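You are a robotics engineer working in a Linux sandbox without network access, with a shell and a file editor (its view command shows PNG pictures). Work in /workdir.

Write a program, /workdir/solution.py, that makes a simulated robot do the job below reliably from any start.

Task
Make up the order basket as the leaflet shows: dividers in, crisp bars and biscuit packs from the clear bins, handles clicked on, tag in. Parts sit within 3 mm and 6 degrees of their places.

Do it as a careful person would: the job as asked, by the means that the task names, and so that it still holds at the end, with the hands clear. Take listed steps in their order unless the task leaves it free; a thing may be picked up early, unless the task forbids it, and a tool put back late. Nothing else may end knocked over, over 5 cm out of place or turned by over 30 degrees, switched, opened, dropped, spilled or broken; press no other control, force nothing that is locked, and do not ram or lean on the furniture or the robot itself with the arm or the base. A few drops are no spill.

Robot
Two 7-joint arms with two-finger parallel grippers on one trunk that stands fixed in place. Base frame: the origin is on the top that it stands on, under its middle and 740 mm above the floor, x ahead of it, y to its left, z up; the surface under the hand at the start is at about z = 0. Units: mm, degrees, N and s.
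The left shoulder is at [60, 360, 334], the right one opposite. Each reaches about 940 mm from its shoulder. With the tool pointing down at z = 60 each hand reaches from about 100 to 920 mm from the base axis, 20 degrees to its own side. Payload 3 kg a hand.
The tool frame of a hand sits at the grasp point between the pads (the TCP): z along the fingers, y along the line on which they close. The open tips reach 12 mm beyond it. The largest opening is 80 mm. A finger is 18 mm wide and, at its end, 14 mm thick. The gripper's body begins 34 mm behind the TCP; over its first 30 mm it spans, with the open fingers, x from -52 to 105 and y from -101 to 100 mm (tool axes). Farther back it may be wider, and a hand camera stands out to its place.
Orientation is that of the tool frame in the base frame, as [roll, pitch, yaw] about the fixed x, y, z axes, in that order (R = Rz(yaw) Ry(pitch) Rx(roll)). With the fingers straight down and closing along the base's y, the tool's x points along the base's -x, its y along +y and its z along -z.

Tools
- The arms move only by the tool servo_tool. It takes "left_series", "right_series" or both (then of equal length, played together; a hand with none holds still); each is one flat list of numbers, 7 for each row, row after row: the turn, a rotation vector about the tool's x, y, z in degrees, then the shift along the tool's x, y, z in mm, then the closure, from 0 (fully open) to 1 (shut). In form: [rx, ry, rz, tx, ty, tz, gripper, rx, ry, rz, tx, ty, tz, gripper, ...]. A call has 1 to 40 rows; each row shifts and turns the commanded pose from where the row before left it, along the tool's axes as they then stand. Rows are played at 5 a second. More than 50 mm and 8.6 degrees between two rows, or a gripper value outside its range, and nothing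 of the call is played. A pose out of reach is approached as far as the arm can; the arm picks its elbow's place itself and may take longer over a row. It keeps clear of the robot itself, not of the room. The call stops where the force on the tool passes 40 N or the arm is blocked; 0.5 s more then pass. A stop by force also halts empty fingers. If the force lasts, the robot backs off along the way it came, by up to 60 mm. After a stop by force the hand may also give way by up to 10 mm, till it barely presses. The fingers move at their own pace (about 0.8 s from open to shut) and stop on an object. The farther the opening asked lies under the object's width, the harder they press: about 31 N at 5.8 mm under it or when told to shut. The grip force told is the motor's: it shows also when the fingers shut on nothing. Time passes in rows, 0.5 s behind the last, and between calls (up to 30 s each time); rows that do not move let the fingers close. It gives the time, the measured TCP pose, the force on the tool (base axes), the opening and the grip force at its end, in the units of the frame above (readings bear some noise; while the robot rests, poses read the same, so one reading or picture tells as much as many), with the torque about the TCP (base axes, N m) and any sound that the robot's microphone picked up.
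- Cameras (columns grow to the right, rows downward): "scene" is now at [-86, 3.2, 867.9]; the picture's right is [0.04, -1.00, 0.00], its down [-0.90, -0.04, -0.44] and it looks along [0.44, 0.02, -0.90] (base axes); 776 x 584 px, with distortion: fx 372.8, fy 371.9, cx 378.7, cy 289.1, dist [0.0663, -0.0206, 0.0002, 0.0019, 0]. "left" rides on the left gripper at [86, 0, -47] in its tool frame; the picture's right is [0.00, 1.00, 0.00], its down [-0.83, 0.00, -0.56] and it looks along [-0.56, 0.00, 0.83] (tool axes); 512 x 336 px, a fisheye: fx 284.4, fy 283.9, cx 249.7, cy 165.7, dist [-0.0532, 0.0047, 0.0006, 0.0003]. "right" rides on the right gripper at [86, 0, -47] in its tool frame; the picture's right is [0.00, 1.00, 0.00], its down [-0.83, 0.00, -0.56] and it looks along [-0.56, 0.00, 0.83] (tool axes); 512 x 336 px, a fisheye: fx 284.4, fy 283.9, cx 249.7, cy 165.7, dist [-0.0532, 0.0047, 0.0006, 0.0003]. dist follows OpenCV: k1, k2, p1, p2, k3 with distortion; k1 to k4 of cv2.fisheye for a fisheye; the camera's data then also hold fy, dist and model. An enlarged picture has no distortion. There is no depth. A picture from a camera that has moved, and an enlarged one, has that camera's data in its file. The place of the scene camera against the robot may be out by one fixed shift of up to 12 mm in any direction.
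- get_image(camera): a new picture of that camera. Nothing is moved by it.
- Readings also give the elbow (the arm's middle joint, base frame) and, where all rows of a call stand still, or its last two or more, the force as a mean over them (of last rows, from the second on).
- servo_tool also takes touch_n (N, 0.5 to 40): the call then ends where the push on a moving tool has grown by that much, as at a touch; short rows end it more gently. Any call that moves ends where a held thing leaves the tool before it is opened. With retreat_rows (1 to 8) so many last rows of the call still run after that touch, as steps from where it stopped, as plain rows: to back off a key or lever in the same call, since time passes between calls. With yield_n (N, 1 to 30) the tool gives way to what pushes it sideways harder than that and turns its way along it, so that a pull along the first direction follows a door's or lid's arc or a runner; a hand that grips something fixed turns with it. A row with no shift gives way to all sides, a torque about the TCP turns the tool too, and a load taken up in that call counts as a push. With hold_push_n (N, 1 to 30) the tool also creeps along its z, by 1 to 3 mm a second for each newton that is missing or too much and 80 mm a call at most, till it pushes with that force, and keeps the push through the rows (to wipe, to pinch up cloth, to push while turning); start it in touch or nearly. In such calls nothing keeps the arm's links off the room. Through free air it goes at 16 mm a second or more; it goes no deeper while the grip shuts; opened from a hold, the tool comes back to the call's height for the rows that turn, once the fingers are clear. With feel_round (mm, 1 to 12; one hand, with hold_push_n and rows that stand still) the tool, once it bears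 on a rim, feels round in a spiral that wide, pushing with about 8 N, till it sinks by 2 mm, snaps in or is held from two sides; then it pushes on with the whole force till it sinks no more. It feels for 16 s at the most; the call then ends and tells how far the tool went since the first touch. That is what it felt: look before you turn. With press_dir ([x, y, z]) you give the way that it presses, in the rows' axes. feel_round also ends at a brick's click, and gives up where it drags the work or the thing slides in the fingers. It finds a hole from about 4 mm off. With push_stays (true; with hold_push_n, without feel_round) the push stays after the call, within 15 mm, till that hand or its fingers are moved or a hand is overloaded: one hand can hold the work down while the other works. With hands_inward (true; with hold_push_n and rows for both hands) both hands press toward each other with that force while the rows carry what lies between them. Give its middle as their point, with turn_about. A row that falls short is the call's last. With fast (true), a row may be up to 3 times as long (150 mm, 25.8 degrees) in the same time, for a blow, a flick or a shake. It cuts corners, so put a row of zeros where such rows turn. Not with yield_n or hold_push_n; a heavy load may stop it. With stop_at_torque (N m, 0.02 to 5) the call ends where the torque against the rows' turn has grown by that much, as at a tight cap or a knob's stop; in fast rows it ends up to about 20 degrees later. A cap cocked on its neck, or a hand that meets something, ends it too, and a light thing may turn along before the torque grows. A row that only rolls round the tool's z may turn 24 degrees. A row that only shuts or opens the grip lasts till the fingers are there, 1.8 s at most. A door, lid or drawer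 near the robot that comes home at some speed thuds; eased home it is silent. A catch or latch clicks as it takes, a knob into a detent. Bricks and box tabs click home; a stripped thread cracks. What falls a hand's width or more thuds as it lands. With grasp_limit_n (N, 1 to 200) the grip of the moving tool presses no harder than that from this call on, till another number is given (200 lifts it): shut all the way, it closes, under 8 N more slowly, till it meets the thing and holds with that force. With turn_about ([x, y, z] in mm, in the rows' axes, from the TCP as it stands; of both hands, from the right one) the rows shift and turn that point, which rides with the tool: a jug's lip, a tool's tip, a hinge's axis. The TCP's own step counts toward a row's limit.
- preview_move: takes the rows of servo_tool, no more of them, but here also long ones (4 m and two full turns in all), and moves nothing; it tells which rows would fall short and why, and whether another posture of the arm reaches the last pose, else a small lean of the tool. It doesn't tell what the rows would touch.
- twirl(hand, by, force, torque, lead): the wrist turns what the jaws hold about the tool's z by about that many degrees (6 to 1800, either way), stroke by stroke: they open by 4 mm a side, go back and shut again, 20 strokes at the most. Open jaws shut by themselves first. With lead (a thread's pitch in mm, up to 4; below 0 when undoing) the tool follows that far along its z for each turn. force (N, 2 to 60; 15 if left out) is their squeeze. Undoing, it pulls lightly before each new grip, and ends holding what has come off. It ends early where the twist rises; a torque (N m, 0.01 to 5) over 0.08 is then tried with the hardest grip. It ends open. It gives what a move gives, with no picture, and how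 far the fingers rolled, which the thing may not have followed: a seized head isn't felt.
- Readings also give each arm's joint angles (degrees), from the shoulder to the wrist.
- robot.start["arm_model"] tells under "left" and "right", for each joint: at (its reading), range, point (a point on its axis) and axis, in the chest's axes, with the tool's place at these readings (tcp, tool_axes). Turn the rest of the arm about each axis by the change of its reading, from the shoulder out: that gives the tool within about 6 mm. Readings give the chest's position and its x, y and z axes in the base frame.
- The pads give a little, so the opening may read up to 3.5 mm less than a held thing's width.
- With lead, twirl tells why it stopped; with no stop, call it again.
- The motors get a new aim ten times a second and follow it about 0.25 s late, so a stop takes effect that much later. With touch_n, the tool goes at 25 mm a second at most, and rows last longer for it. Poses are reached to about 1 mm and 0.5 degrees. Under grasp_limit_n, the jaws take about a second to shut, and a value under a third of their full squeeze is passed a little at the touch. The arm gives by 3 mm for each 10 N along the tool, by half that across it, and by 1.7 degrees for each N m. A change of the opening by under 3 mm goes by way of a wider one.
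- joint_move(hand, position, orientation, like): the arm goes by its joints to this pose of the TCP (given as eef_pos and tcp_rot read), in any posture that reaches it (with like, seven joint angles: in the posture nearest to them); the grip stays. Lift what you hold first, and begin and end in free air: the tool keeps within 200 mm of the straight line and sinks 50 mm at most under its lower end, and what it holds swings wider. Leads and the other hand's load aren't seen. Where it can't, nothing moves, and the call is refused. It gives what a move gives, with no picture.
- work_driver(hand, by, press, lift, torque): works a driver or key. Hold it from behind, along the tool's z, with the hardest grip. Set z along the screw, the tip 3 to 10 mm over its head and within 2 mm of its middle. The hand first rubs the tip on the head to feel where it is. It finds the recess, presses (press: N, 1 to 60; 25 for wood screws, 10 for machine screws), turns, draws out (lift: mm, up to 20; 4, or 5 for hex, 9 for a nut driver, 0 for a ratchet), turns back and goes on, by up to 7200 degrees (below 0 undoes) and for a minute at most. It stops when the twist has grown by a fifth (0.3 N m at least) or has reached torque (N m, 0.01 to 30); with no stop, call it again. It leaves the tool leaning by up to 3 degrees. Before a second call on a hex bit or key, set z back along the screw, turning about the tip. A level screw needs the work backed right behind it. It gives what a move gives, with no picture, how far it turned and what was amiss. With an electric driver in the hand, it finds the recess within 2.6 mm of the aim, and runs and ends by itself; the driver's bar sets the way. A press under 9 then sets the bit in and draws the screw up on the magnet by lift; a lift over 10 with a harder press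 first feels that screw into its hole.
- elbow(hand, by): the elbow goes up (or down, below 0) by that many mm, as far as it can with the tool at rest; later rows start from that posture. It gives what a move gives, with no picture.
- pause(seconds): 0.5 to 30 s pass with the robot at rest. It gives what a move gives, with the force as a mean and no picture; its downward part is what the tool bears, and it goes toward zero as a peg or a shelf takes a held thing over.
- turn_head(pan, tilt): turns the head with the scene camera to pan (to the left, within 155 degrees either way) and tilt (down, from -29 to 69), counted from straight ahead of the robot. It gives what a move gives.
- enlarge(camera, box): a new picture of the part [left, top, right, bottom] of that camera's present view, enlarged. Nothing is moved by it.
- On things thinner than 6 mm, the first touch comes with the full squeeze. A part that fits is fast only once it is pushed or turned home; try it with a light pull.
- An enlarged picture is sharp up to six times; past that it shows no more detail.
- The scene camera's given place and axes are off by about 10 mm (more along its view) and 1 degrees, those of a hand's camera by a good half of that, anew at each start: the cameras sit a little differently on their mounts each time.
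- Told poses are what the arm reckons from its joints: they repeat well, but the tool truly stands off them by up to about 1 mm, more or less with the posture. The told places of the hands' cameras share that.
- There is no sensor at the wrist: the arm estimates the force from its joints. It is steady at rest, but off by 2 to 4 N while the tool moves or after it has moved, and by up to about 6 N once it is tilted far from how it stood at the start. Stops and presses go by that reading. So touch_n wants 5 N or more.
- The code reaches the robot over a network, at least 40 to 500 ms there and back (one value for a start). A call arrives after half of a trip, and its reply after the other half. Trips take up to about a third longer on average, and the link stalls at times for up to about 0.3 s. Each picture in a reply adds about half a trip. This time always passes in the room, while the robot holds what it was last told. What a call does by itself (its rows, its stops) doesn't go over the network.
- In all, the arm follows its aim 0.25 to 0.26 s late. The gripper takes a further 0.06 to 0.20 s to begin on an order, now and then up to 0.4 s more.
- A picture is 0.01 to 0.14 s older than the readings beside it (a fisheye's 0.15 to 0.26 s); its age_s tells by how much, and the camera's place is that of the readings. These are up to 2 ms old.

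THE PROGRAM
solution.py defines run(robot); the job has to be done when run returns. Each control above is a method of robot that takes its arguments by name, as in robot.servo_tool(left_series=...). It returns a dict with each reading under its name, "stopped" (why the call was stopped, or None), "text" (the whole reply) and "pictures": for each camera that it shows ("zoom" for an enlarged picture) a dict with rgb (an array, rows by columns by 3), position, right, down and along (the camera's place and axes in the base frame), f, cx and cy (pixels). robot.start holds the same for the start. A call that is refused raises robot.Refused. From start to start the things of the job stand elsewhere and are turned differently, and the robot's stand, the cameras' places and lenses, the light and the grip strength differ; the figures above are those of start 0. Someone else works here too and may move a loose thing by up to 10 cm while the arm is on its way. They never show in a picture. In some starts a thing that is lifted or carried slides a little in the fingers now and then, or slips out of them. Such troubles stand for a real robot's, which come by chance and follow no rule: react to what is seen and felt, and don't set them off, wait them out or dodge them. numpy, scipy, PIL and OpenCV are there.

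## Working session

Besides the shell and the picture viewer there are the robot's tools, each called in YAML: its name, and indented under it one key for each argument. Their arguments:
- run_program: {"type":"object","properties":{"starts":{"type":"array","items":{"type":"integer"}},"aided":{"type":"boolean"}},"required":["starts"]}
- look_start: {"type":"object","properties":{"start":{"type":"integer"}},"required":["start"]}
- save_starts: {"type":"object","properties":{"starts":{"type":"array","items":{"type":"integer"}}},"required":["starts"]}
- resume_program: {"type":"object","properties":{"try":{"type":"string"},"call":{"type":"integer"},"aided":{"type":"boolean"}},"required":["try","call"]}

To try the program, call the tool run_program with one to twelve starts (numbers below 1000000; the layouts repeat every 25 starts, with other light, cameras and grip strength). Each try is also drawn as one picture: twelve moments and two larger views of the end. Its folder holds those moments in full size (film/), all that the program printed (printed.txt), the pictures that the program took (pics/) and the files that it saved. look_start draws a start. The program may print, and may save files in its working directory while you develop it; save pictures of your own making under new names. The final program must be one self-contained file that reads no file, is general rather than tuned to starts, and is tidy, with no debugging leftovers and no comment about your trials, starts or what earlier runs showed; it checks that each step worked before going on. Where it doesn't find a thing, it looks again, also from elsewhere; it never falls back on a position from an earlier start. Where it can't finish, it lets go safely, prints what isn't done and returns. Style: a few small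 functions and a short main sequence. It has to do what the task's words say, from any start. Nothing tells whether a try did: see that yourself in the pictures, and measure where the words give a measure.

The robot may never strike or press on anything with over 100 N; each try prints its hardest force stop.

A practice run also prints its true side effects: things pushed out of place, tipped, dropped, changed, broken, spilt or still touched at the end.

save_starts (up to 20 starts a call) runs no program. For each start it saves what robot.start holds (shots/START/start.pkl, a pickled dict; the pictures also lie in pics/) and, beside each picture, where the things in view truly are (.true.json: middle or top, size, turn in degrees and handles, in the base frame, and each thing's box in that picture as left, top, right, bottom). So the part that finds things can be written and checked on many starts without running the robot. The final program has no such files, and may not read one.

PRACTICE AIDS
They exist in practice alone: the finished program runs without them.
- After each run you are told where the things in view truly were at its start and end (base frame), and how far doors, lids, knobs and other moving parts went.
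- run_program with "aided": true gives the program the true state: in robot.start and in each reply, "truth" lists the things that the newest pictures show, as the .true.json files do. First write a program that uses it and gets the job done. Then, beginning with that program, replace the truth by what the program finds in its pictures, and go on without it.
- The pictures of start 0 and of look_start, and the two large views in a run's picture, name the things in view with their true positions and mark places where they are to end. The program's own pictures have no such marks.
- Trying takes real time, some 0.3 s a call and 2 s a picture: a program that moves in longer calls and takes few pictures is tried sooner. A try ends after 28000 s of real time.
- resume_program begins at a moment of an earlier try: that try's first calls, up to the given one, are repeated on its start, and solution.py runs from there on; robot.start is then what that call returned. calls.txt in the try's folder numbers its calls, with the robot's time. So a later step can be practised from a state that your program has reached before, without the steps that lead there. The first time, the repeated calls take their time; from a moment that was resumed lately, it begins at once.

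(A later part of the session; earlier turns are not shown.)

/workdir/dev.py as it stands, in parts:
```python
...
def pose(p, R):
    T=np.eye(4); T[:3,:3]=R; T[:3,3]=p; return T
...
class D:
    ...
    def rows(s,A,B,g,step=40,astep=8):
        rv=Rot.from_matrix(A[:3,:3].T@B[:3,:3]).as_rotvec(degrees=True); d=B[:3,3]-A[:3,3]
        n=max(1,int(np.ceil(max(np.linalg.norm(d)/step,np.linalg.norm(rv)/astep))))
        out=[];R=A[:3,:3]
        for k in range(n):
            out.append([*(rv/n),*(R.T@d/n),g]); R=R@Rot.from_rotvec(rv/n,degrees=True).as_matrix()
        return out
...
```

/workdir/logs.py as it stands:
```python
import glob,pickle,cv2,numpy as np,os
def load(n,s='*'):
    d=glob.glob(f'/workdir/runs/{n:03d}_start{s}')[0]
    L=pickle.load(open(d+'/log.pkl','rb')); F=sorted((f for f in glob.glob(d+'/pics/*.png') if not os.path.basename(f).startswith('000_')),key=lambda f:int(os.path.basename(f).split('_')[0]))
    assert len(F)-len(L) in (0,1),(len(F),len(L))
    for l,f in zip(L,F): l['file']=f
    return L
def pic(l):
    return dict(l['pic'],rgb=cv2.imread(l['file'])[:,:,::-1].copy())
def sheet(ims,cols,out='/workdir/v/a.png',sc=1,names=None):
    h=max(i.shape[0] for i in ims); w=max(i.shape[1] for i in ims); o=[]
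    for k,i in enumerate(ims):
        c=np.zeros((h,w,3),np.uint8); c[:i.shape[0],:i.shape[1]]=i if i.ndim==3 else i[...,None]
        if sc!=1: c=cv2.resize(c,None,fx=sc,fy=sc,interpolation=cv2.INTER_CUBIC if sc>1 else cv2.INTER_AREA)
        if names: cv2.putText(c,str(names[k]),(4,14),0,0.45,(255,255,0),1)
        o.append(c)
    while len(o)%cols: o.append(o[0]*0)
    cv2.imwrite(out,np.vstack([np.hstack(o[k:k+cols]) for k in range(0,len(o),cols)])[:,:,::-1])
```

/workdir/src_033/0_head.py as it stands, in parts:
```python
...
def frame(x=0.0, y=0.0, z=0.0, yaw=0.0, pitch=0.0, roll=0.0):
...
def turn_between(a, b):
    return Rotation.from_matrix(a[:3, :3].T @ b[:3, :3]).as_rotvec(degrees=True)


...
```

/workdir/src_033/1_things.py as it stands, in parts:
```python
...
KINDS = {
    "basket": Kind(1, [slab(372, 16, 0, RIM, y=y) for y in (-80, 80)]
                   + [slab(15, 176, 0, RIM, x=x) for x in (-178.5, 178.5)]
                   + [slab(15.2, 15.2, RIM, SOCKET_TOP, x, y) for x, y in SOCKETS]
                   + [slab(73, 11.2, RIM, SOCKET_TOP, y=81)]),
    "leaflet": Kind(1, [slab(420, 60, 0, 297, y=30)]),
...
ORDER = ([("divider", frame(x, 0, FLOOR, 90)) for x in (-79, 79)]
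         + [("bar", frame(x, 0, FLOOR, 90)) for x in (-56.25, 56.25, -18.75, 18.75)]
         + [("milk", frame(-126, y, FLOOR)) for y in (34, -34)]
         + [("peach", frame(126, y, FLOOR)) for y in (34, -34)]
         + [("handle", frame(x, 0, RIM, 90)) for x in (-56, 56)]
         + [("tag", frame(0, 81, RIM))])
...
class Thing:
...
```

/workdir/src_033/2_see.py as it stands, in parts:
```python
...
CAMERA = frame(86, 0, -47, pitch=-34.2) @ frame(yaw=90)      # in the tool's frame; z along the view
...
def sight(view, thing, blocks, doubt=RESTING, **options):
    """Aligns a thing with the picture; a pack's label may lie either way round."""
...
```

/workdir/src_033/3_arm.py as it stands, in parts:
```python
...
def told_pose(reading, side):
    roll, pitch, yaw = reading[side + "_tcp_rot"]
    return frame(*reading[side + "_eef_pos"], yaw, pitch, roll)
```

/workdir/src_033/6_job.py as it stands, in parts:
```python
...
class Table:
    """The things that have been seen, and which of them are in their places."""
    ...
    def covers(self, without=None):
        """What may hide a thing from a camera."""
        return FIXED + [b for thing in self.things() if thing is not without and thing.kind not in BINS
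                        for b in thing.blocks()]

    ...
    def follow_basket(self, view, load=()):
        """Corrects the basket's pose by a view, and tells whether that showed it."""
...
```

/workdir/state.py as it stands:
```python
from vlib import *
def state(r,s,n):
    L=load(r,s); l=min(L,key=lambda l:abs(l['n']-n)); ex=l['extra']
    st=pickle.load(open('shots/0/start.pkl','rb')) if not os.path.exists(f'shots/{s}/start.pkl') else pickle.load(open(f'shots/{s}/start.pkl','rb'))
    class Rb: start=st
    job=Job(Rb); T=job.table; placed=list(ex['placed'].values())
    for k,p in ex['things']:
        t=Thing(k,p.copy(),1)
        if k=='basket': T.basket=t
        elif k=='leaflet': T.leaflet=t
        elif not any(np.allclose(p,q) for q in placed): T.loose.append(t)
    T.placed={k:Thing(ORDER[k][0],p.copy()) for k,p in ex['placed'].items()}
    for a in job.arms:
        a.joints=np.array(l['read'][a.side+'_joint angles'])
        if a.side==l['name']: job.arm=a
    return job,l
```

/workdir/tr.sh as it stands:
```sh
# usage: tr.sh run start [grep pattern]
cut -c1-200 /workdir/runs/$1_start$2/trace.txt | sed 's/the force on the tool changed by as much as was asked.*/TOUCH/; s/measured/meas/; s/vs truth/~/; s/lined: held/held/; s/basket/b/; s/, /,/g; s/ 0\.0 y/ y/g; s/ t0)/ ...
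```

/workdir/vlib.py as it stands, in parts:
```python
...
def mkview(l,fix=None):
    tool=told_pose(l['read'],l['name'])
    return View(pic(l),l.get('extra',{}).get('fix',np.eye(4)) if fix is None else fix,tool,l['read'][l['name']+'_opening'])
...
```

```bash
cd /workdir && cat > t64.py <<'E'
import pickle,numpy as np
np.set_printoptions(precision=1,suppress=True,linewidth=170)
out=pickle.load(open('t62.pkl','rb')); rows={(r,s,l['n']):l for r,s,l in pickle.load(open('held_stands.pkl','rb'))}
for kind in('divider','handle','tag'):
    O=[o for o in out if o[3]==kind]
    op=lambda o:rows[o[:3]]['read'][rows[o[:3]]['name']+'_opening']
    still=[o for o in O if abs(o[4][2])<2.5 and o[5]<2]
    print(kind,np.unique([op(o) for o in still],return_counts=True))
    print([(o[1],o[2],round(float(o[4][2])),op(o)) for o in O if abs(o[4][2])>=2.5 or o[5]>=3])
O=[o for o in out if o[3]=='divider']
for o in O:
    R=o[6]; sc=R[:,0]-0.2*R[:,6]
    k=sc.argmax()
    if R[k,4]<-8: print(o[:3],o[4],' | '.join('%.2f %.2f x%.1f z%.1f p%.1f'%(r[0],r[6],r[2],r[4],r[5]) for r in R))
print(np.percentile([o[6][0,6] for o in O],[2,10,50,90,98]))
E
python3 t64.py; sh tr.sh 033 700 | tail -22 | cut -c1-200
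```

```text
divider (array([3.3, 3.4, 3.5, 3.6, 3.7, 3.8]), array([  8,   9,  37, 112,  40,  40]))
[(721, 77, -20, 2.9), (721, 79, -20, 2.9)]
handle (array([9. , 9.1, 9.2, 9.3, 9.4, 9.5, 9.6, 9.7]), array([17, 29, 50, 22, 34, 36, 30,  4]))
[(108, 441, -7, 9.0), (108, 443, -7, 9.0), (108, 447, -7, 9.0), (606, 461, -1, 9.2), (606, 487, -6, 9.2), (606, 489, -5, 9.2), (610, 449, -1, 9.1), (610, 451, -1, 9.1), (619, 382, -5, 9.3), (619, 384, -5, 9.3), (619, 387, -5, 9.3), (619, 390, -5, 9.3), (619, 393, -4, 9.3), (619, 397, -6, 9.3), (619, 417, 0, 9.0), (619, 419, 0, 9.0), (619, 423, -1, 9.0), (619, 426, 0, 9.0), (700, 455, 0, 9.2), (700, 457, 0, 9.2), (738, 474, -3, 9.0)]
tag (array([3.1, 3.2, 3.3, 3.4, 3.5, 3.6, 3.7, 3.8]), array([ 6, 14, 20, 24, 23, 24,  4,  5]))
[(108, 469, -4, 3.4), (108, 471, -3, 3.4), (108, 475, -4, 3.4), (108, 479, -4, 3.4), (108, 483, -4, 3.4), (616, 558, 0, 3.8)]
(23, 108, 65) [ 0.2 -0.9 -0. ] 0.86 0.93 x1.1 z-4.2 p-0.1 | 0.84 0.93 x1.5 z-6.7 p0.6 | 0.85 1.02 x2.4 z-12.9 p1.3 | 0.85 0.80 x4.1 z-23.5 p2.2
(23, 108, 67) [-0.1  0.2  0. ] 0.71 1.93 x-1.1 z-5.1 p4.9 | 0.82 0.88 x-1.3 z-7.4 p4.0 | 0.83 0.89 x-0.0 z-13.0 p5.9 | 0.88 1.05 x1.6 z-25.7 p7.4
(23, 110, 79) [ 0.2 -0.3  1. ] 0.78 0.88 x0.5 z-2.8 p-1.0 | 0.78 0.90 x0.5 z-3.2 p-1.3 | 0.75 0.73 x2.1 z-8.7 p-6.6 | 0.83 1.01 x0.7 z-22.2 p-8.6
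(23, 110, 81) [0.6 0.  0. ] 0.78 1.40 x1.3 z-4.0 p-2.8 | 0.80 1.56 x1.2 z-4.2 p-2.9 | 0.78 1.57 x1.0 z-4.8 p-3.3 | 0.80 1.14 x-1.1 z-23.2 p-5.2
(23, 110, 103) [-0.2  0.7  0. ] 0.71 1.11 x1.0 z-5.3 p-4.1 | 0.71 1.19 x0.9 z-6.2 p-4.3 | 0.70 1.17 x0.7 z-6.6 p-4.5 | 0.80 1.04 x-1.0 z-20.6 p-6.4
(23, 115, 55) [ 0.4  0.7 -0. ] 0.97 1.33 x-0.4 z-2.1 p1.5 | 0.96 1.36 x-0.7 z-3.1 p2.4 | 0.96 1.30 x-0.7 z-3.6 p1.8 | 0.93 0.71 x-3.1 z-14.2 p2.2
(23, 131, 99) [0.7 0.3 0. ] 0.77 1.64 x-0.8 z-1.9 p-1.8 | 0.76 1.07 x-1.7 z-9.4 p-2.0 | 0.77 0.96 x-2.2 z-10.2 p-3.0 | 0.77 0.98 x-2.0 z-10.8 p-2.2
(23, 131, 101) [1.2 0.7 0. ] 0.89 0.81 x-1.3 z-5.3 p-2.0 | 0.90 0.76 x-1.6 z-8.5 p-2.1 | 0.90 0.78 x-1.5 z-8.7 p-1.7 | 0.91 0.78 x-1.8 z-9.9 p-2.1
(23, 138, 56) [-0.5 -0.5 -0. ] 0.94 1.06 x0.1 z-4.5 p-0.7 | 0.95 1.07 x0.5 z-6.6 p-1.2 | 0.95 1.04 x0.9 z-8.2 p-2.1 | 0.95 0.63 x1.8 z-13.4 p-2.2
(23, 138, 58) [-0.2 -0.3 -0. ] 0.90 0.90 x-0.1 z-3.5 p-0.7 | 0.91 0.91 x0.2 z-4.3 p-1.7 | 0.95 0.60 x1.0 z-8.8 p-2.1 | 0.93 0.53 x1.4 z-10.3 p-2.8
(23, 138, 83) [-0.2  0.5 -0. ] 0.92 0.98 x-1.1 z-2.6 p1.0 | 0.93 1.01 x-1.4 z-3.8 p1.9 | 0.94 1.04 x-1.7 z-5.5 p2.5 | 0.94 0.72 x-2.7 z-11.1 p2.2
(28, 314, 89) [ 0.8 -0.3  1. ] 0.79 1.20 x-0.3 z-4.3 p3.6 | 0.78 1.16 x-0.3 z-4.9 p3.8 | 0.76 0.73 x0.1 z-7.3 p4.2 | 0.80 0.91 x1.3 z-16.7 p5.6
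(28, 319, 52) [0.6 0.4 0. ] 0.88 1.06 x0.9 z-4.5 p-1.8 | 0.84 0.82 x0.9 z-6.1 p-1.8 | 0.85 0.77 x0.7 z-9.2 p0.2 | 0.85 0.91 x0.2 z-14.8 p2.2
(28, 319, 54) [ 0.9 -0.   0. ] 0.89 0.95 x-1.1 z-6.8 p0.5 | 0.91 0.73 x-0.3 z-9.2 p1.7 | 0.94 0.75 x0.2 z-11.2 p2.5 | 0.92 0.85 x-0.7 z-15.2 p1.1
(28, 321, 57) [ 0.9 -0.4  0. ] 0.88 0.77 x0.3 z-2.9 p3.0 | 0.94 0.87 x0.4 z-5.3 p3.3 | 0.92 0.73 x0.7 z-8.4 p3.7 | 0.82 1.17 x1.0 z-17.1 p3.8
(28, 321, 81) [-0.6  0.9  1. ] 0.80 0.85 x-1.3 z-4.2 p-0.8 | 0.80 0.91 x-2.2 z-8.0 p-1.5 | 0.83 0.90 x-2.5 z-8.9 p-1.7 | 0.87 1.07 x-6.0 z-23.1 p-4.5
(30, 403, 55) [ 0.2  0.5 -1. ] 0.95 1.04 x-0.1 z-2.4 p-0.2 | 0.92 0.99 x-0.1 z-2.3 p0.5 | 0.91 0.69 x-0.0 z-10.3 p-0.1 | 0.94 1.03 x-0.7 z-20.1 p-1.2
(30, 403, 80) [-0.5  0.9  0. ] 0.89 1.00 x-0.9 z-2.2 p0.4 | 0.89 0.99 x-0.9 z-2.2 p0.4 | 0.91 0.81 x-1.1 z-8.8 p0.1 | 0.82 0.86 x0.3 z-15.7 p-4.1
(30, 403, 82) [-0.9  0.   0. ] 0.92 1.14 x0.7 z-1.4 p-0.1 | 0.92 1.14 x0.6 z-1.5 p-0.2 | 0.89 0.81 x1.0 z-10.2 p-0.9 | 0.94 1.03 x-0.7 z-18.5 p-2.4
(30, 411, 82) [ 0.8  0.7 -0. ] 0.91 1.03 x1.0 z-4.2 p-1.1 | 0.91 0.98 x1.3 z-5.3 p-1.9 | 0.93 0.95 x1.9 z-8.4 p-2.4 | 0.87 0.89 x3.1 z-14.5 p-1.8
(30, 412, 68) [-0.5  0.1 -0. ] 0.72 1.51 x-1.5 z-5.9 p2.1 | 0.68 1.56 x-1.2 z-7.1 p2.6 | 0.71 1.45 x-0.8 z-8.6 p3.3 | 0.70 1.39 x-0.6 z-9.4 p3.6
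(30, 412, 90) [ 0.1 -0.   0. ] 0.68 1.27 x-2.0 z-5.3 p0.5 | 0.65 1.04 x-0.3 z-8.4 p3.1 | 0.64 1.04 x-0.3 z-8.6 p3.1 | 0.64 0.98 x0.1 z-9.1 p3.7
(30, 417, 54) [-0.6  0.8  0. ] 0.92 0.96 x0.8 z-6.8 p0.4 | 0.92 0.89 x1.1 z-8.0 p-0.8 | 0.93 0.88 x1.4 z-9.2 p-1.7 | 0.87 0.53 x2.6 z-16.0 p-1.3
(30, 417, 56) [ 0.1 -0.5  0. ] 0.84 0.68 x0.8 z-6.1 p-0.5 | 0.87 0.70 x1.1 z-7.5 p-1.3 | 0.89 0.81 x1.5 z-9.4 p-1.9 | 0.88 0.67 x2.8 z-16.7 p-1.3
(30, 417, 80) [ 0.6  0.1 -0. ] 0.87 1.03 x0.5 z-5.1 p-2.3 | 0.86 0.96 x0.2 z-6.3 p-2.7 | 0.86 0.93 x-0.2 z-7.8 p-3.4 | 0.85 0.85 x2.4 z-13.8 p0.8
(30, 418, 53) [ 0.3  0.5 -1. ] 0.92 1.31 x0.0 z-1.3 p0.5 | 0.86 1.98 x-0.1 z-1.4 p1.1 | 0.92 0.89 x1.3 z-11.3 p-1.6 | 0.94 1.14 x2.8 z-22.3 p-4.2
(30, 418, 55) [ 0.1 -0.2  0. ] 0.94 1.41 x0.3 z-1.7 p-0.2 | 0.96 1.39 x0.6 z-3.7 p-1.0 | 0.97 0.97 x1.7 z-13.7 p-2.2 | 0.93 1.00 x2.4 z-18.7 p-3.4
(30, 418, 79) [-0.2 -0.1 -0. ] 0.93 1.13 x-0.2 z-2.2 p0.1 | 0.72 1.53 x-0.1 z-3.4 p-0.0 | 0.92 0.71 x0.7 z-8.9 p-1.5 | 0.94 1.26 x1.9 z-21.1 p-2.9
(30, 420, 89) [-1.  -0.5  0. ] 0.87 1.59 x-1.0 z-1.9 p3.7 | 0.87 0.86 x-0.1 z-8.4 p4.7 | 0.90 0.98 x1.0 z-17.4 p5.9 | 0.91 1.00 x1.0 z-17.8 p5.8
(30, 422, 77) [ 1.4 -0.1  0. ] 0.68 0.78 x1.0 z-7.3 p-3.2 | 0.68 0.73 x0.9 z-7.9 p-3.3 | 0.68 0.67 x0.8 z-8.5 p-3.5 | 0.76 0.64 x0.1 z-13.6 p-4.0
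(30, 422, 98) [0.4 0.5 0. ] 0.87 1.15 x-0.7 z-4.5 p-0.5 | 0.83 1.06 x-0.8 z-5.3 p-0.7 | 0.80 0.92 x-0.8 z-6.0 p-0.8 | 0.81 0.72 x-1.6 z-14.5 p-3.1
(30, 422, 100) [1.  0.1 0. ] 0.83 1.08 x-1.2 z-2.3 p1.5 | 0.66 0.83 x0.0 z-8.0 p-3.4 | 0.67 0.98 x0.3 z-9.4 p-4.6 | 0.80 0.85 x-2.0 z-25.6 p-7.3
(30, 423, 56) [ 0.9 -0.9 -0. ] 0.87 1.06 x0.4 z-5.8 p0.7 | 0.90 1.10 x0.7 z-8.1 p-0.3 | 0.85 0.95 x1.0 z-9.8 p-1.0 | 0.90 1.09 x1.4 z-12.7 p-2.6
(30, 423, 58) [0.8 0.8 0. ] 0.85 1.07 x0.4 z-5.5 p0.4 | 0.84 0.81 x0.7 z-7.1 p-0.3 | 0.86 0.93 x1.2 z-10.2 p-2.6 | 0.86 0.95 x1.3 z-12.1 p-2.6
(30, 423, 80) [-0.2 -0.4  0. ] 0.88 1.14 x-0.0 z-3.4 p1.2 | 0.85 0.96 x0.3 z-5.6 p0.4 | 0.88 0.98 x1.1 z-11.1 p-2.3 | 0.89 1.09 x1.1 z-12.1 p-2.4
(30, 423, 82) [ 0.3 -0.3  0. ] 0.83 0.98 x0.0 z-4.6 p1.0 | 0.85 0.99 x0.5 z-7.6 p-0.3 | 0.83 1.12 x0.9 z-9.8 p-1.6 | 0.88 1.09 x1.0 z-12.3 p-2.5
(31, 505, 67) [-0.7  0.  -0. ] 0.84 1.00 x0.1 z-3.6 p0.0 | 0.80 0.60 x-1.3 z-8.5 p4.8 | 0.80 0.59 x-1.1 z-9.1 p5.0 | 0.80 0.71 x-0.1 z-14.7 p5.9
(31, 505, 87) [-1.2  0.1 -0. ] 0.81 0.77 x1.1 z-4.5 p1.2 | 0.84 0.93 x1.2 z-5.1 p1.2 | 0.82 0.59 x1.4 z-6.0 p1.4 | 0.83 0.17 x4.3 z-16.7 p3.3
(31, 505, 89) [-0.3 -0.3  0. ] 0.82 0.76 x1.1 z-4.1 p0.9 | 0.82 0.76 x1.2 z-4.5 p1.2 | 0.83 0.42 x1.5 z-6.7 p1.3 | 0.87 0.33 x4.9 z-18.6 p4.1
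(31, 512, 68) [ 0.2 -0.2 -1. ] 0.73 1.10 x0.3 z-5.5 p3.4 | 0.71 1.04 x0.4 z-6.2 p3.4 | 0.69 1.08 x0.5 z-7.1 p3.5 | 0.77 0.77 x1.3 z-13.3 p4.3
(31, 512, 90) [0.8 0.1 0. ] 0.68 0.91 x-0.0 z-5.7 p3.7 | 0.64 0.82 x0.1 z-6.5 p3.9 | 0.76 0.74 x0.4 z-9.7 p4.2 | 0.76 0.79 x1.1 z-15.2 p5.0
(31, 515, 57) [-0.7 -0.3 -0. ] 0.87 1.13 x-0.4 z-3.1 p0.7 | 0.94 1.39 x-1.2 z-6.5 p1.4 | 0.91 0.99 x-1.8 z-9.1 p2.4 | 0.94 1.11 x-2.6 z-12.6 p2.9
(31, 516, 55) [ 0.5  0.7 -1. ] 0.89 1.04 x2.7 z-6.5 p0.5 | 0.85 0.91 x3.2 z-8.8 p0.1 | 0.88 0.88 x3.9 z-11.7 p-0.3 | 0.88 0.54 x4.8 z-15.6 p-0.5
(31, 516, 57) [ 0.3  1.  -0. ] 0.88 1.06 x2.0 z-5.8 p0.1 | 0.89 1.03 x2.6 z-8.6 p-0.5 | 0.85 0.71 x3.1 z-10.9 p-0.9 | 0.90 0.77 x4.2 z-15.4 p-1.3
(31, 516, 82) [ 0.8 -0.4 -0. ] 0.89 1.01 x-0.5 z-5.4 p0.9 | 0.86 0.88 x-1.1 z-8.0 p1.2 | 0.84 1.00 x-1.6 z-10.5 p1.5 | 0.85 0.59 x-2.6 z-15.2 p1.8
(31, 522, 79) [1.1 0.  1. ] 0.80 0.93 x0.8 z-4.1 p-3.0 | 0.81 0.85 x0.8 z-5.6 p-3.1 | 0.89 0.94 x-0.8 z-18.1 p-4.9 | 0.88 0.97 x-0.8 z-18.2 p-4.8
(31, 522, 100) [ 0.5 -0.3  0. ] 0.88 0.69 x-0.6 z-2.9 p-0.6 | 0.89 0.85 x-0.6 z-2.7 p-0.4 | 0.89 0.76 x-1.7 z-11.8 p-1.1 | 0.89 1.03 x-1.5 z-24.9 p-7.6
(31, 522, 102) [0.3 0.3 0. ] 0.80 1.39 x0.8 z-3.8 p-3.4 | 0.83 0.90 x0.6 z-4.4 p-3.6 | 0.84 0.86 x-0.5 z-14.6 p-4.7 | 0.88 1.00 x-2.0 z-24.9 p-6.7
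(32, 602, 90) [ 0.9 -0.4  0. ] 0.95 0.91 x0.6 z-0.3 p1.0 | 0.94 0.87 x0.9 z-1.1 p0.2 | 0.96 0.71 x1.3 z-8.5 p-1.1 | 0.95 0.98 x1.5 z-14.9 p-1.1
(32, 603, 53) [-0.2  0.4  0. ] 0.87 1.26 x0.4 z-3.4 p0.3 | 0.87 1.03 x1.0 z-6.9 p-0.2 | 0.90 1.15 x1.7 z-10.4 p-0.7 | 0.87 1.10 x2.6 z-15.3 p-0.9
(32, 603, 55) [-0.8  0.5  0. ] 0.85 0.99 x0.5 z-3.4 p-0.9 | 0.87 1.00 x1.0 z-5.9 p-1.4 | 0.88 1.00 x1.6 z-9.3 p-1.7 | 0.84 0.76 x2.3 z-13.3 p-2.2
(32, 607, 66) [-0.5  0.3 -0. ] 0.85 1.19 x-0.1 z-5.5 p3.5 | 0.85 1.20 x0.0 z-5.6 p3.4 | 0.81 1.13 x-0.1 z-8.1 p3.9 | 0.82 1.01 x-0.0 z-8.6 p4.1
(32, 608, 67) [-0.  0.  0.] 0.93 0.87 x1.0 z-4.2 p0.7 | 0.93 0.83 x1.4 z-5.0 p1.3 | 0.95 0.97 x3.0 z-12.8 p2.0 | 0.94 0.91 x5.3 z-22.2 p4.0
(32, 610, 78) [1.3 0.3 0. ] 0.79 1.10 x1.0 z-2.7 p-3.5 | 0.77 0.87 x1.1 z-4.1 p-4.5 | 0.77 0.78 x1.0 z-6.8 p-4.7 | 0.84 1.06 x0.3 z-15.5 p-5.6
(32, 615, 54) [-0.1 -0.   0. ] 0.78 0.63 x-0.1 z-0.3 p-0.0 | 0.79 0.66 x-0.8 z-4.4 p0.7 | 0.89 0.48 x-1.6 z-9.4 p1.0 | 0.89 0.55 x-2.8 z-16.7 p1.2
(32, 615, 56) [-0.7  0.2 -0. ] 0.86 0.69 x-0.7 z-4.4 p0.5 | 0.89 0.62 x-1.3 z-7.7 p0.9 | 0.88 0.65 x-1.8 z-11.2 p1.2 | 0.89 0.51 x-2.5 z-15.0 p1.6
(32, 615, 79) [ 0.  -0.4 -0. ] 0.79 0.63 x-2.4 z-6.9 p-1.5 | 0.81 0.64 x-2.4 z-7.0 p-1.5 | 0.84 0.45 x-3.7 z-11.8 p-2.3 | 0.91 0.68 x-7.6 z-26.2 p-5.7
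(32, 615, 81) [ 0.6 -0.4  0. ] 0.80 0.53 x-2.2 z-6.1 p-1.4 | 0.81 0.47 x-2.9 z-8.8 p-1.8 | 0.81 0.46 x-3.0 z-9.0 p-1.9 | 0.87 0.63 x-7.4 z-25.8 p-5.5
(32, 619, 53) [1.4 0.5 0. ] 0.93 1.24 x0.4 z-2.3 p1.6 | 0.93 1.26 x0.4 z-2.5 p1.7 | 0.91 0.83 x0.3 z-8.6 p1.7 | 0.89 1.24 x0.0 z-17.3 p1.7
(32, 619, 79) [0.1 0.5 0. ] 0.78 0.85 x-0.2 z-1.3 p0.0 | 0.84 1.19 x0.5 z-7.2 p-4.0 | 0.86 1.23 x-0.1 z-11.7 p-4.6 | 0.72 1.66 x-2.7 z-26.3 p-7.7
(33, 700, 77) [ 1.  -0.6  0. ] 0.85 0.88 x-0.6 z-0.6 p1.5 | 0.86 0.99 x-0.9 z-3.0 p0.6 | 0.86 1.13 x-2.1 z-14.2 p-1.8 | 0.92 1.21 x-3.0 z-19.7 p-2.7
(33, 700, 101) [0.7 0.9 0. ] 0.82 1.48 x0.8 z-2.9 p-3.2 | 0.89 1.23 x0.3 z-7.6 p-3.6 | 0.90 1.18 x-0.7 z-14.0 p-4.4 | 0.88 1.04 x-1.4 z-18.4 p-5.2
(33, 704, 72) [-0.8 -0.5 -0. ] 0.91 1.51 x0.6 z-2.8 p-0.4 | 0.87 1.22 x1.6 z-6.4 p0.3 | 0.87 1.21 x2.9 z-10.8 p1.4 | 0.88 1.20 x4.7 z-16.9 p3.0
(33, 704, 74) [-0.9 -0.2 -0. ] 0.51 0.98 x1.5 z-2.8 p-0.4 | 0.80 0.97 x4.2 z-6.4 p-1.3 | 0.81 1.32 x-0.6 z-9.9 p5.8 | 0.87 1.15 x2.4 z-23.4 p8.9
(33, 704, 96) [-1.4 -0.7 -0. ] 0.84 1.23 x1.0 z-3.5 p1.4 | 0.88 1.28 x2.8 z-12.2 p1.8 | 0.88 1.24 x3.2 z-13.0 p2.4 | 0.87 1.20 x4.6 z-17.6 p3.3
(33, 713, 79) [-0.1  0.6 -1. ] 0.96 1.13 x-0.8 z-1.8 p1.4 | 0.96 1.10 x-1.1 z-2.8 p2.5 | 0.96 0.91 x-1.0 z-2.6 p2.1 | 0.92 0.66 x-2.4 z-8.0 p3.2
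(33, 715, 79) [ 1.4 -0.2  0. ] 0.75 1.10 x1.8 z-6.8 p-3.7 | 0.75 1.11 x1.8 z-7.1 p-3.7 | 0.75 0.88 x1.6 z-7.5 p-4.2 | 0.80 1.09 x0.9 z-17.0 p-4.9
(33, 716, 54) [ 0.3  0.7 -0. ] 0.91 1.29 x1.1 z-4.2 p0.2 | 0.89 1.10 x1.8 z-7.6 p-0.3 | 0.91 0.89 x2.5 z-11.2 p-0.8 | 0.92 0.80 x3.6 z-17.2 p-1.0
(33, 716, 56) [ 0.7  0.7 -0. ] 0.93 1.23 x1.0 z-3.6 p-0.3 | 0.89 1.10 x1.4 z-5.4 p-1.1 | 0.92 0.82 x2.5 z-11.0 p-1.0 | 0.90 0.76 x3.2 z-14.5 p-1.6
(33, 716, 79) [ 0.3 -0.9 -0. ] 0.89 1.15 x-0.3 z-3.4 p0.3 | 0.91 1.07 x-0.8 z-5.5 p1.1 | 0.88 0.98 x-1.7 z-10.2 p1.2 | 0.93 0.81 x-2.6 z-15.1 p1.4
(33, 716, 81) [0.1 0.4 0. ] 0.92 1.28 x-0.1 z-2.3 p0.8 | 0.91 1.20 x-0.7 z-5.1 p1.4 | 0.91 1.01 x-1.6 z-10.1 p1.6 | 0.91 0.88 x-2.2 z-13.1 p2.2
(33, 718, 55) [ 0.7  0.5 -0. ] 0.51 1.14 x0.3 z-1.6 p-2.6 | 0.57 1.55 x0.0 z-4.2 p-2.9 | 0.53 1.42 x-0.5 z-9.9 p-3.6 | 0.53 1.17 x2.6 z-13.1 p1.7
(33, 721, 53) [ 0.2 -0.9  0. ] 0.89 1.48 x1.2 z-2.4 p-0.8 | 0.89 1.47 x1.5 z-3.4 p-1.7 | 0.89 1.12 x1.5 z-3.9 p-1.6 | 0.88 0.71 x3.5 z-13.2 p-1.8
(33, 721, 77) [ -0.9  -0.7 -20. ] 0.86 1.95 x-1.6 z-5.1 p-1.2 | 0.78 1.41 x-0.3 z-20.7 p1.3 | 0.78 1.39 x-0.4 z-21.8 p1.2 | 0.78 1.38 x-0.5 z-22.0 p1.1
(33, 721, 79) [ -0.9  -0.6 -20. ] 0.82 2.40 x0.1 z-3.7 p-1.8 | 0.77 1.29 x0.6 z-20.7 p-0.8 | 0.77 1.30 x1.1 z-20.3 p-0.1 | 0.77 1.35 x1.3 z-20.3 p0.2
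(33, 724, 81) [ 0.6 -0.2  0. ] 0.75 1.18 x0.5 z-5.1 p-3.8 | 0.73 1.11 x0.3 z-5.8 p-4.0 | 0.77 1.08 x-1.9 z-19.1 p-6.4 | 0.78 1.10 x-1.9 z-20.0 p-6.1
(33, 724, 101) [0.2 0.5 0. ] 0.88 0.95 x-1.3 z-3.6 p-0.6 | 0.88 0.75 x-1.5 z-4.6 p-0.9 | 0.87 0.92 x-2.5 z-10.1 p-1.5 | 0.91 0.83 x-4.4 z-20.7 p-3.0
(33, 724, 103) [-0.   0.4  0. ] 0.89 0.81 x-1.3 z-3.9 p-0.7 | 0.90 0.80 x-1.3 z-3.7 p-0.6 | 0.89 0.82 x-2.1 z-8.6 p-1.2 | 0.91 0.82 x-4.3 z-20.4 p-3.1
(33, 738, 54) [ 0.7 -1.1 -0. ] 0.92 1.45 x1.3 z-1.0 p-0.1 | 0.97 1.30 x2.3 z-5.0 p-2.3 | 0.95 1.30 x3.1 z-7.4 p-2.0 | 0.89 0.81 x-2.2 z-18.2 p-3.6
(33, 738, 56) [1.2 0.1 1. ] 0.94 1.33 x1.2 z-1.0 p-0.2 | 0.93 1.40 x1.5 z-2.3 p-1.5 | 0.92 1.21 x3.6 z-9.4 p-2.5 | 0.89 0.73 x-2.0 z-17.6 p-3.7
(33, 738, 78) [-1.1  0.2 -0. ] 0.96 1.38 x-1.0 z-3.2 p2.1 | 0.91 1.36 x-0.7 z-2.2 p1.2 | 0.89 1.10 x-2.1 z-6.8 p2.0 | 0.91 0.90 x-3.7 z-12.3 p2.3
[0.5 0.7 1.  1.4 1.8]
[445 t=1066]   seen (0.9 -0.8 y-0.4)
[451 t=1076]   picked 9.2
[455 t=1084]   held 0.67/0.99/0.97 (2.4 -0.5 -0.0 y-0.3 t3) slid [0.0,-0.0,0.5] pitch -0.0 b 0.89/0.81/0.76 (0.9 -0.8 y0.7) fall 0 tilt 0 cam 0/-1
[457 t=1086]   held 0.66/0.98/0.96 (2.9 0.1 y-0.3 t3) slid [0.0,-0.0,0.5] pitch -0.0 b 0.61/0.85/0.76 (0.2 -0.8 y0.7) fall 0 tilt 0 cam 0/-1
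   [459 servo_tool t=1092] {'stopped': 'stopped in row 13 (left hand): TOUCH','heard': 'snap'}
[460 t=1093]   lowered True (0,0) [0.2,-0.4,-0.5] [1.1,2.0,-0.1]
[464 t=1098]   meas handle True 0.99/0.97/0.81 [0.0,-0.0,0.0] yaw -0.0 ~ (-0.7 -0.7 y-0.4) b 0.91/0.83/0.77 (0.7 -0.2 y0.6)
[464 t=1098] PICK tag [484.4,70.2] left cost 0.3 [6.0,47.0] 0 4 (180,0,0)
[470 t=1109]   seen (1.0 -0.1 y-0.3)
   [476 servo_tool t=1119] {'stopped': 'stopped in row 6 (left hand): the held thing left the tool'}
Step 13: the arm was stopped: stopped in row 6 (left hand): the held thing left the tool; the commanded pose is now the meas one
[477 t=1120] PICK tag [486.0,62.0] right cost 1.5 [6.0,47.0] 0 4 (0,0,0)
[485 t=1135]   seen (-0.8 0.0 y0.5)
[491 t=1145]   picked 3.7
[494 t=1149]   held 0.55/0.93/0.88 (-1.5 -0.2 y0.6) slid [0.0,-0.0,0.3] pitch -0.0 b 0.54/0.79/0.55 (-0.1 -0.5 y0.5) fall 0 tilt 0 cam 0/-1
[496 t=1151]   held 0.52/0.34/0.29 (-1.2 -0.5 -0.0 y-0.5) slid [0.0,-0.0,0.3] pitch -0.0 b 0.16/0.85/0.65 (-0.1 -0.5 y0.5) fall 0 tilt 0 cam 0/-1
[498 t=1156]   lowered True (0,0) [0.5,-0.0,0.0] [-0.8,-0.5,5.3]
[505 t=1166]   meas tag True 0.58/0.96/0.89 [0.0,-0.0,0.0] yaw 0.0 ~ (-1.6 -1.1 y-0.4) b 0.65/0.73/0.65 (-0.3 -1.1 y0.6)
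The b is made up.
Step score OK 2.5 mm 2 deg | d:0.5/1.0 b:1.0/1.7/2.5/1.0 m:0.9/0.5 p:1.3/1.6 h:0.1/0.5 t:0.7
errors {'divider': [[-0.5,0.1,0.0,-0.3],[1.0,0.0,0.0,-0.3]],'bar': [[1.0,-0.2,0.0,-1.3],[1.5,-0.7,0.0,1.7],[-1.8,-1.6,0.0,0.7],[-0.6,0.8,0.0,-0.3]],'milk': [[0.7,0.6,0.0,-0.
[509 t=1178] end; cpu 288.8
```

```bash
cd /workdir && cat > t65.py <<'E'
from vlib import *
from state import state
COCKED=[frame(z=z)@frame(s*70,0,0,pitch=s*p)@frame(-s*70) for z,p,s in [(12,0,1),(24,0,1)]+[(0,p,s) for p in (10,20,30) for s in (1,-1)]]
res={k:[] for k in('divider','handle','tag')}
t0=time.time()
for d in sorted(glob.glob('runs/03[23]_start*')):
    r=int(d[5:8]); s=int(d.split('start')[1]); L=load(r,s); cnt={k:0 for k in res}
    for l in L[::-1]:
        ex=l['extra']
        if not ex.get('placed') or ex.get('held'): continue
        for step,P in ex['placed'].items():
            kind=ORDER[step][0]
            if not KINDS[kind].stands or cnt[kind]>=4: continue
            if kind=='divider' and len(ex['placed'])>4: continue
            tool=told_pose(l['read'],l['name']); c=(inv(P)@tool@CAMERA)[:3,3]
            if not(50<abs(c[1])<170 and norm(c)<400): continue
            T=Table(); T.basket=Thing('basket',[p for k,p in ex['things'] if k=='basket'][0]); T.placed={k:Thing(ORDER[k][0],p.copy()) for k,p in ex['placed'].items()}
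            v=mkview(l)
            if not T.follow_basket(v): continue
            th=T.placed[step]; cov=T.covers(th); cnt[kind]+=1
            S=[sight(v,Thing(kind,th.pose@m),cov,(3,1,5,1,4,1)) for m in [frame()]+COCKED]
            b=max(S,key=lambda x:x.support+x.firmness); a=S[0]
            e=inv(th.pose)@a.pose; eb=inv(th.pose)@b.pose
            res[kind].append([s,l['n'],a.shown,a.support,a.firmness,*e[:3,3],norm(turn_between(th.pose,a.pose)),b.shown,b.support,b.firmness,norm(eb[:3,3]),norm(turn_between(th.pose,b.pose))])
print(time.time()-t0)
for k,R in res.items():
    R=np.array(R); print(k,len(R)); 
    if len(R): print(np.percentile(R[:,2:],[0,10,50,90,100],axis=0)); print(R[(R[:,-2]>4)|(R[:,-1]>4)][:8])
E
OMP_NUM_THREADS=1 python3 t65.py
```

```text
41.40246605873108
divider 92
[[ 0.11  0.21  0.15 -3.88 -1.47 -7.7   0.37  0.11  0.45  0.09  0.14  0.37]
 [ 0.45  0.58  0.48 -2.78 -0.68 -5.48  0.68  0.46  0.62  0.51  1.28  0.73]
 [ 0.67  0.75  0.62 -0.26 -0.08 -1.42  1.48  0.68  0.75  0.65  3.93  1.68]
 [ 0.95  0.85  0.76  2.02  0.73  1.37  2.71  0.95  0.85  0.78  6.38  3.06]
 [ 1.    0.93  0.87  3.59  1.99  5.39  3.5   1.    0.93  0.87 20.27 27.06]]
[[601.   180.     0.69   0.74   0.59  -2.18  -0.5   -1.53   1.29   0.7    0.76   0.68   4.26   3.01]
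 [601.   177.     0.47   0.75   0.48   2.93   0.18  -4.32   3.06   0.47   0.75   0.48   5.23   3.06]
 [601.   155.     0.59   0.82   0.68   0.91  -0.35  -4.68   1.77   0.59   0.82   0.68   4.78   1.77]
 [603.   106.     0.93   0.82   0.61  -2.86  -0.37  -3.13   2.     0.93   0.82   0.61   4.26   2.  ]
 [606.   184.     0.55   0.58   0.48  -2.67  -0.62   1.59   2.37   0.55   0.65   0.6    6.85   3.29]
 [606.   171.     0.58   0.85   0.76   3.59  -0.33  -5.08   2.99   0.58   0.85   0.76   6.23   2.99]
 [607.   157.     0.64   0.68   0.47  -1.08   0.02  -1.26   0.63   0.65   0.7    0.59   4.29   2.43]
 [607.   145.     0.7    0.74   0.71   2.03   0.69  -3.8    0.99   0.7    0.74   0.71   4.37   0.99]]
handle 71
[[ 0.68  0.86  0.82 -1.97 -2.13 -1.4   0.2   0.68  0.86  0.82  0.05  0.2 ]
 [ 0.9   0.89  0.84 -1.12 -1.08 -0.84  0.29  0.9   0.89  0.84  0.38  0.29]
 [ 0.92  0.95  0.92 -0.07 -0.09  0.11  0.7   0.92  0.95  0.92  1.16  0.7 ]
 [ 0.96  0.99  0.96  0.66  0.38  0.89  1.15  0.95  0.99  0.97  2.07  1.33]
 [ 1.    0.99  0.98  3.6   0.68  3.04  1.95  1.    0.99  0.98  8.11  3.39]]
[[616.   566.     0.94   0.95   0.93   3.6    0.55   1.78   1.     0.94   0.95   0.93   4.05   1.  ]
 [738.   609.     0.83   0.97   0.92  -0.14  -0.99   2.21   1.09   0.82   0.97   0.95   8.11   3.39]]
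tag 4
[[ 0.58  0.92  0.81  0.72  0.11 -3.12  0.5   0.59  0.92  0.81  2.1   0.5 ]
 [ 0.59  0.93  0.83  0.75  0.14 -3.02  0.51  0.6   0.93  0.84  2.13  0.51]
 [ 0.61  0.96  0.9   0.87  0.39 -2.41  0.61  0.61  0.96  0.91  2.75  0.53]
 [ 0.61  0.96  0.91  1.03  0.75 -0.52  0.87  0.61  0.96  0.92  4.65  1.68]
 [ 0.61  0.96  0.92  1.09  0.82  0.13  0.94  0.61  0.96  0.92  5.23  2.16]]
[[724.   504.     0.58   0.96   0.9    0.72   0.82   0.13   0.7    0.61   0.96   0.91   5.23   0.54]]
```

```bash
cd /workdir && cat > t66.py <<'E'
from vlib import *
COCKED=[frame(z=38+1.05*abs(t),pitch=t)@frame(z=-38) for t in (10,-10,20,-20,30,-30)]
L=load(33,721)
for l in L:
    ex=l['extra']
    if l['n'] not in (84,99,105,118,127,168,178,220,227,249,256,278,285,324,333): continue
    T=Table(); T.basket=Thing('basket',[p for k,p in ex['things'] if k=='basket'][0]); T.placed={k:Thing(ORDER[k][0],p.copy()) for k,p in ex['placed'].items()}
    v=mkview(l); T.follow_basket(v); th=T.placed[1]; cov=T.covers(th); c=(inv(th.pose)@v.pose)[:3,3]
    a=sight(v,th,cov,(2,2,2,2,1,1))
    S=[sight(v,Thing('divider',th.pose@m),cov,(4,1,5,1,4,1)) for m in [frame()]+COCKED]
    b=max(S,key=lambda x:x.support+x.firmness); eb=inv(th.pose)@b.pose
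    tr=[t['centre'] for t in l['truth'] if t['name']=='basket divider' and t['tilt']>5][0]
    print(l['n'],c.round(),'seated %.2f %.2f %.2f'%(a.shown,a.support,a.firmness),'best %.2f %.2f %.2f'%(b.shown,b.support,b.firmness),'pitch %.1f'%np.degrees(np.arcsin(-eb[2,0])),(inv(b.pose)@[*tr,1])[:3]-[0,0,38])
E
OMP_NUM_THREADS=1 python3 t66.py
```

```text
84 [-74.   4. 285.] seated 0.98 0.89 0.66 best 1.00 0.91 0.80 pitch -28.6 [ 2.05 -0.92 -5.85]
99 [-26. 141. 345.] seated 1.00 0.19 0.14 best 1.00 0.91 0.78 pitch -28.7 [2.23 0.66 3.65]
105 [-26. 140. 346.] seated 1.00 0.22 0.17 best 1.00 0.91 0.77 pitch -28.7 [2.24 0.78 3.69]
118 [ 90.  16. 283.] seated 0.67 0.01 0.00 best 0.67 0.01 0.00 pitch -0.0 [ 3.13 -1.   29.  ]
127 [-77.  26. 284.] seated 0.76 0.00 0.00 best 0.76 0.00 0.00 pitch -0.0 [ 2.86 -0.65 29.  ]
168 [-25.  25. 342.] seated 1.00 0.66 0.30 best 0.99 0.83 0.72 pitch -25.9 [ 2.4  -0.74  3.51]
178 [ 48.  17. 303.] seated 1.00 0.56 0.27 best 1.00 0.67 0.53 pitch -30.8 [ 1.   -0.96 -0.4 ]
220 [ 41.  24. 354.] seated 1.00 0.65 0.49 best 0.95 0.79 0.74 pitch -23.8 [5.05 0.01 5.79]
227 [ 35.  24. 355.] seated 1.00 0.62 0.31 best 0.96 0.75 0.61 pitch -23.8 [ 5.6  -0.1   6.25]
249 [121.  18. 305.] seated 0.92 0.66 0.49 best 1.00 0.66 0.60 pitch -29.9 [-1.38  1.48 -3.74]
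256 [121.  17. 305.] seated 0.92 0.66 0.50 best 1.00 0.62 0.61 pitch -27.0 [-3.41  0.89 -6.06]
278 [ -9.  24. 326.] seated 1.00 0.18 0.16 best 0.96 0.22 0.14 pitch -19.8 [ 0.7  -1.05  8.09]
285 [-12.  25. 325.] seated 1.00 0.20 0.18 best 1.00 0.20 0.18 pitch -0.2 [-2.18 -0.52 27.27]
324 [-76.  24. 327.] seated 1.00 0.70 0.42 best 1.00 0.87 0.73 pitch -27.1 [ 1.54 -0.43  4.96]
333 [ 77.  18. 326.] seated 0.99 0.57 0.36 best 1.00 0.77 0.69 pitch -26.8 [-1.06 -0.5  -4.57]
```

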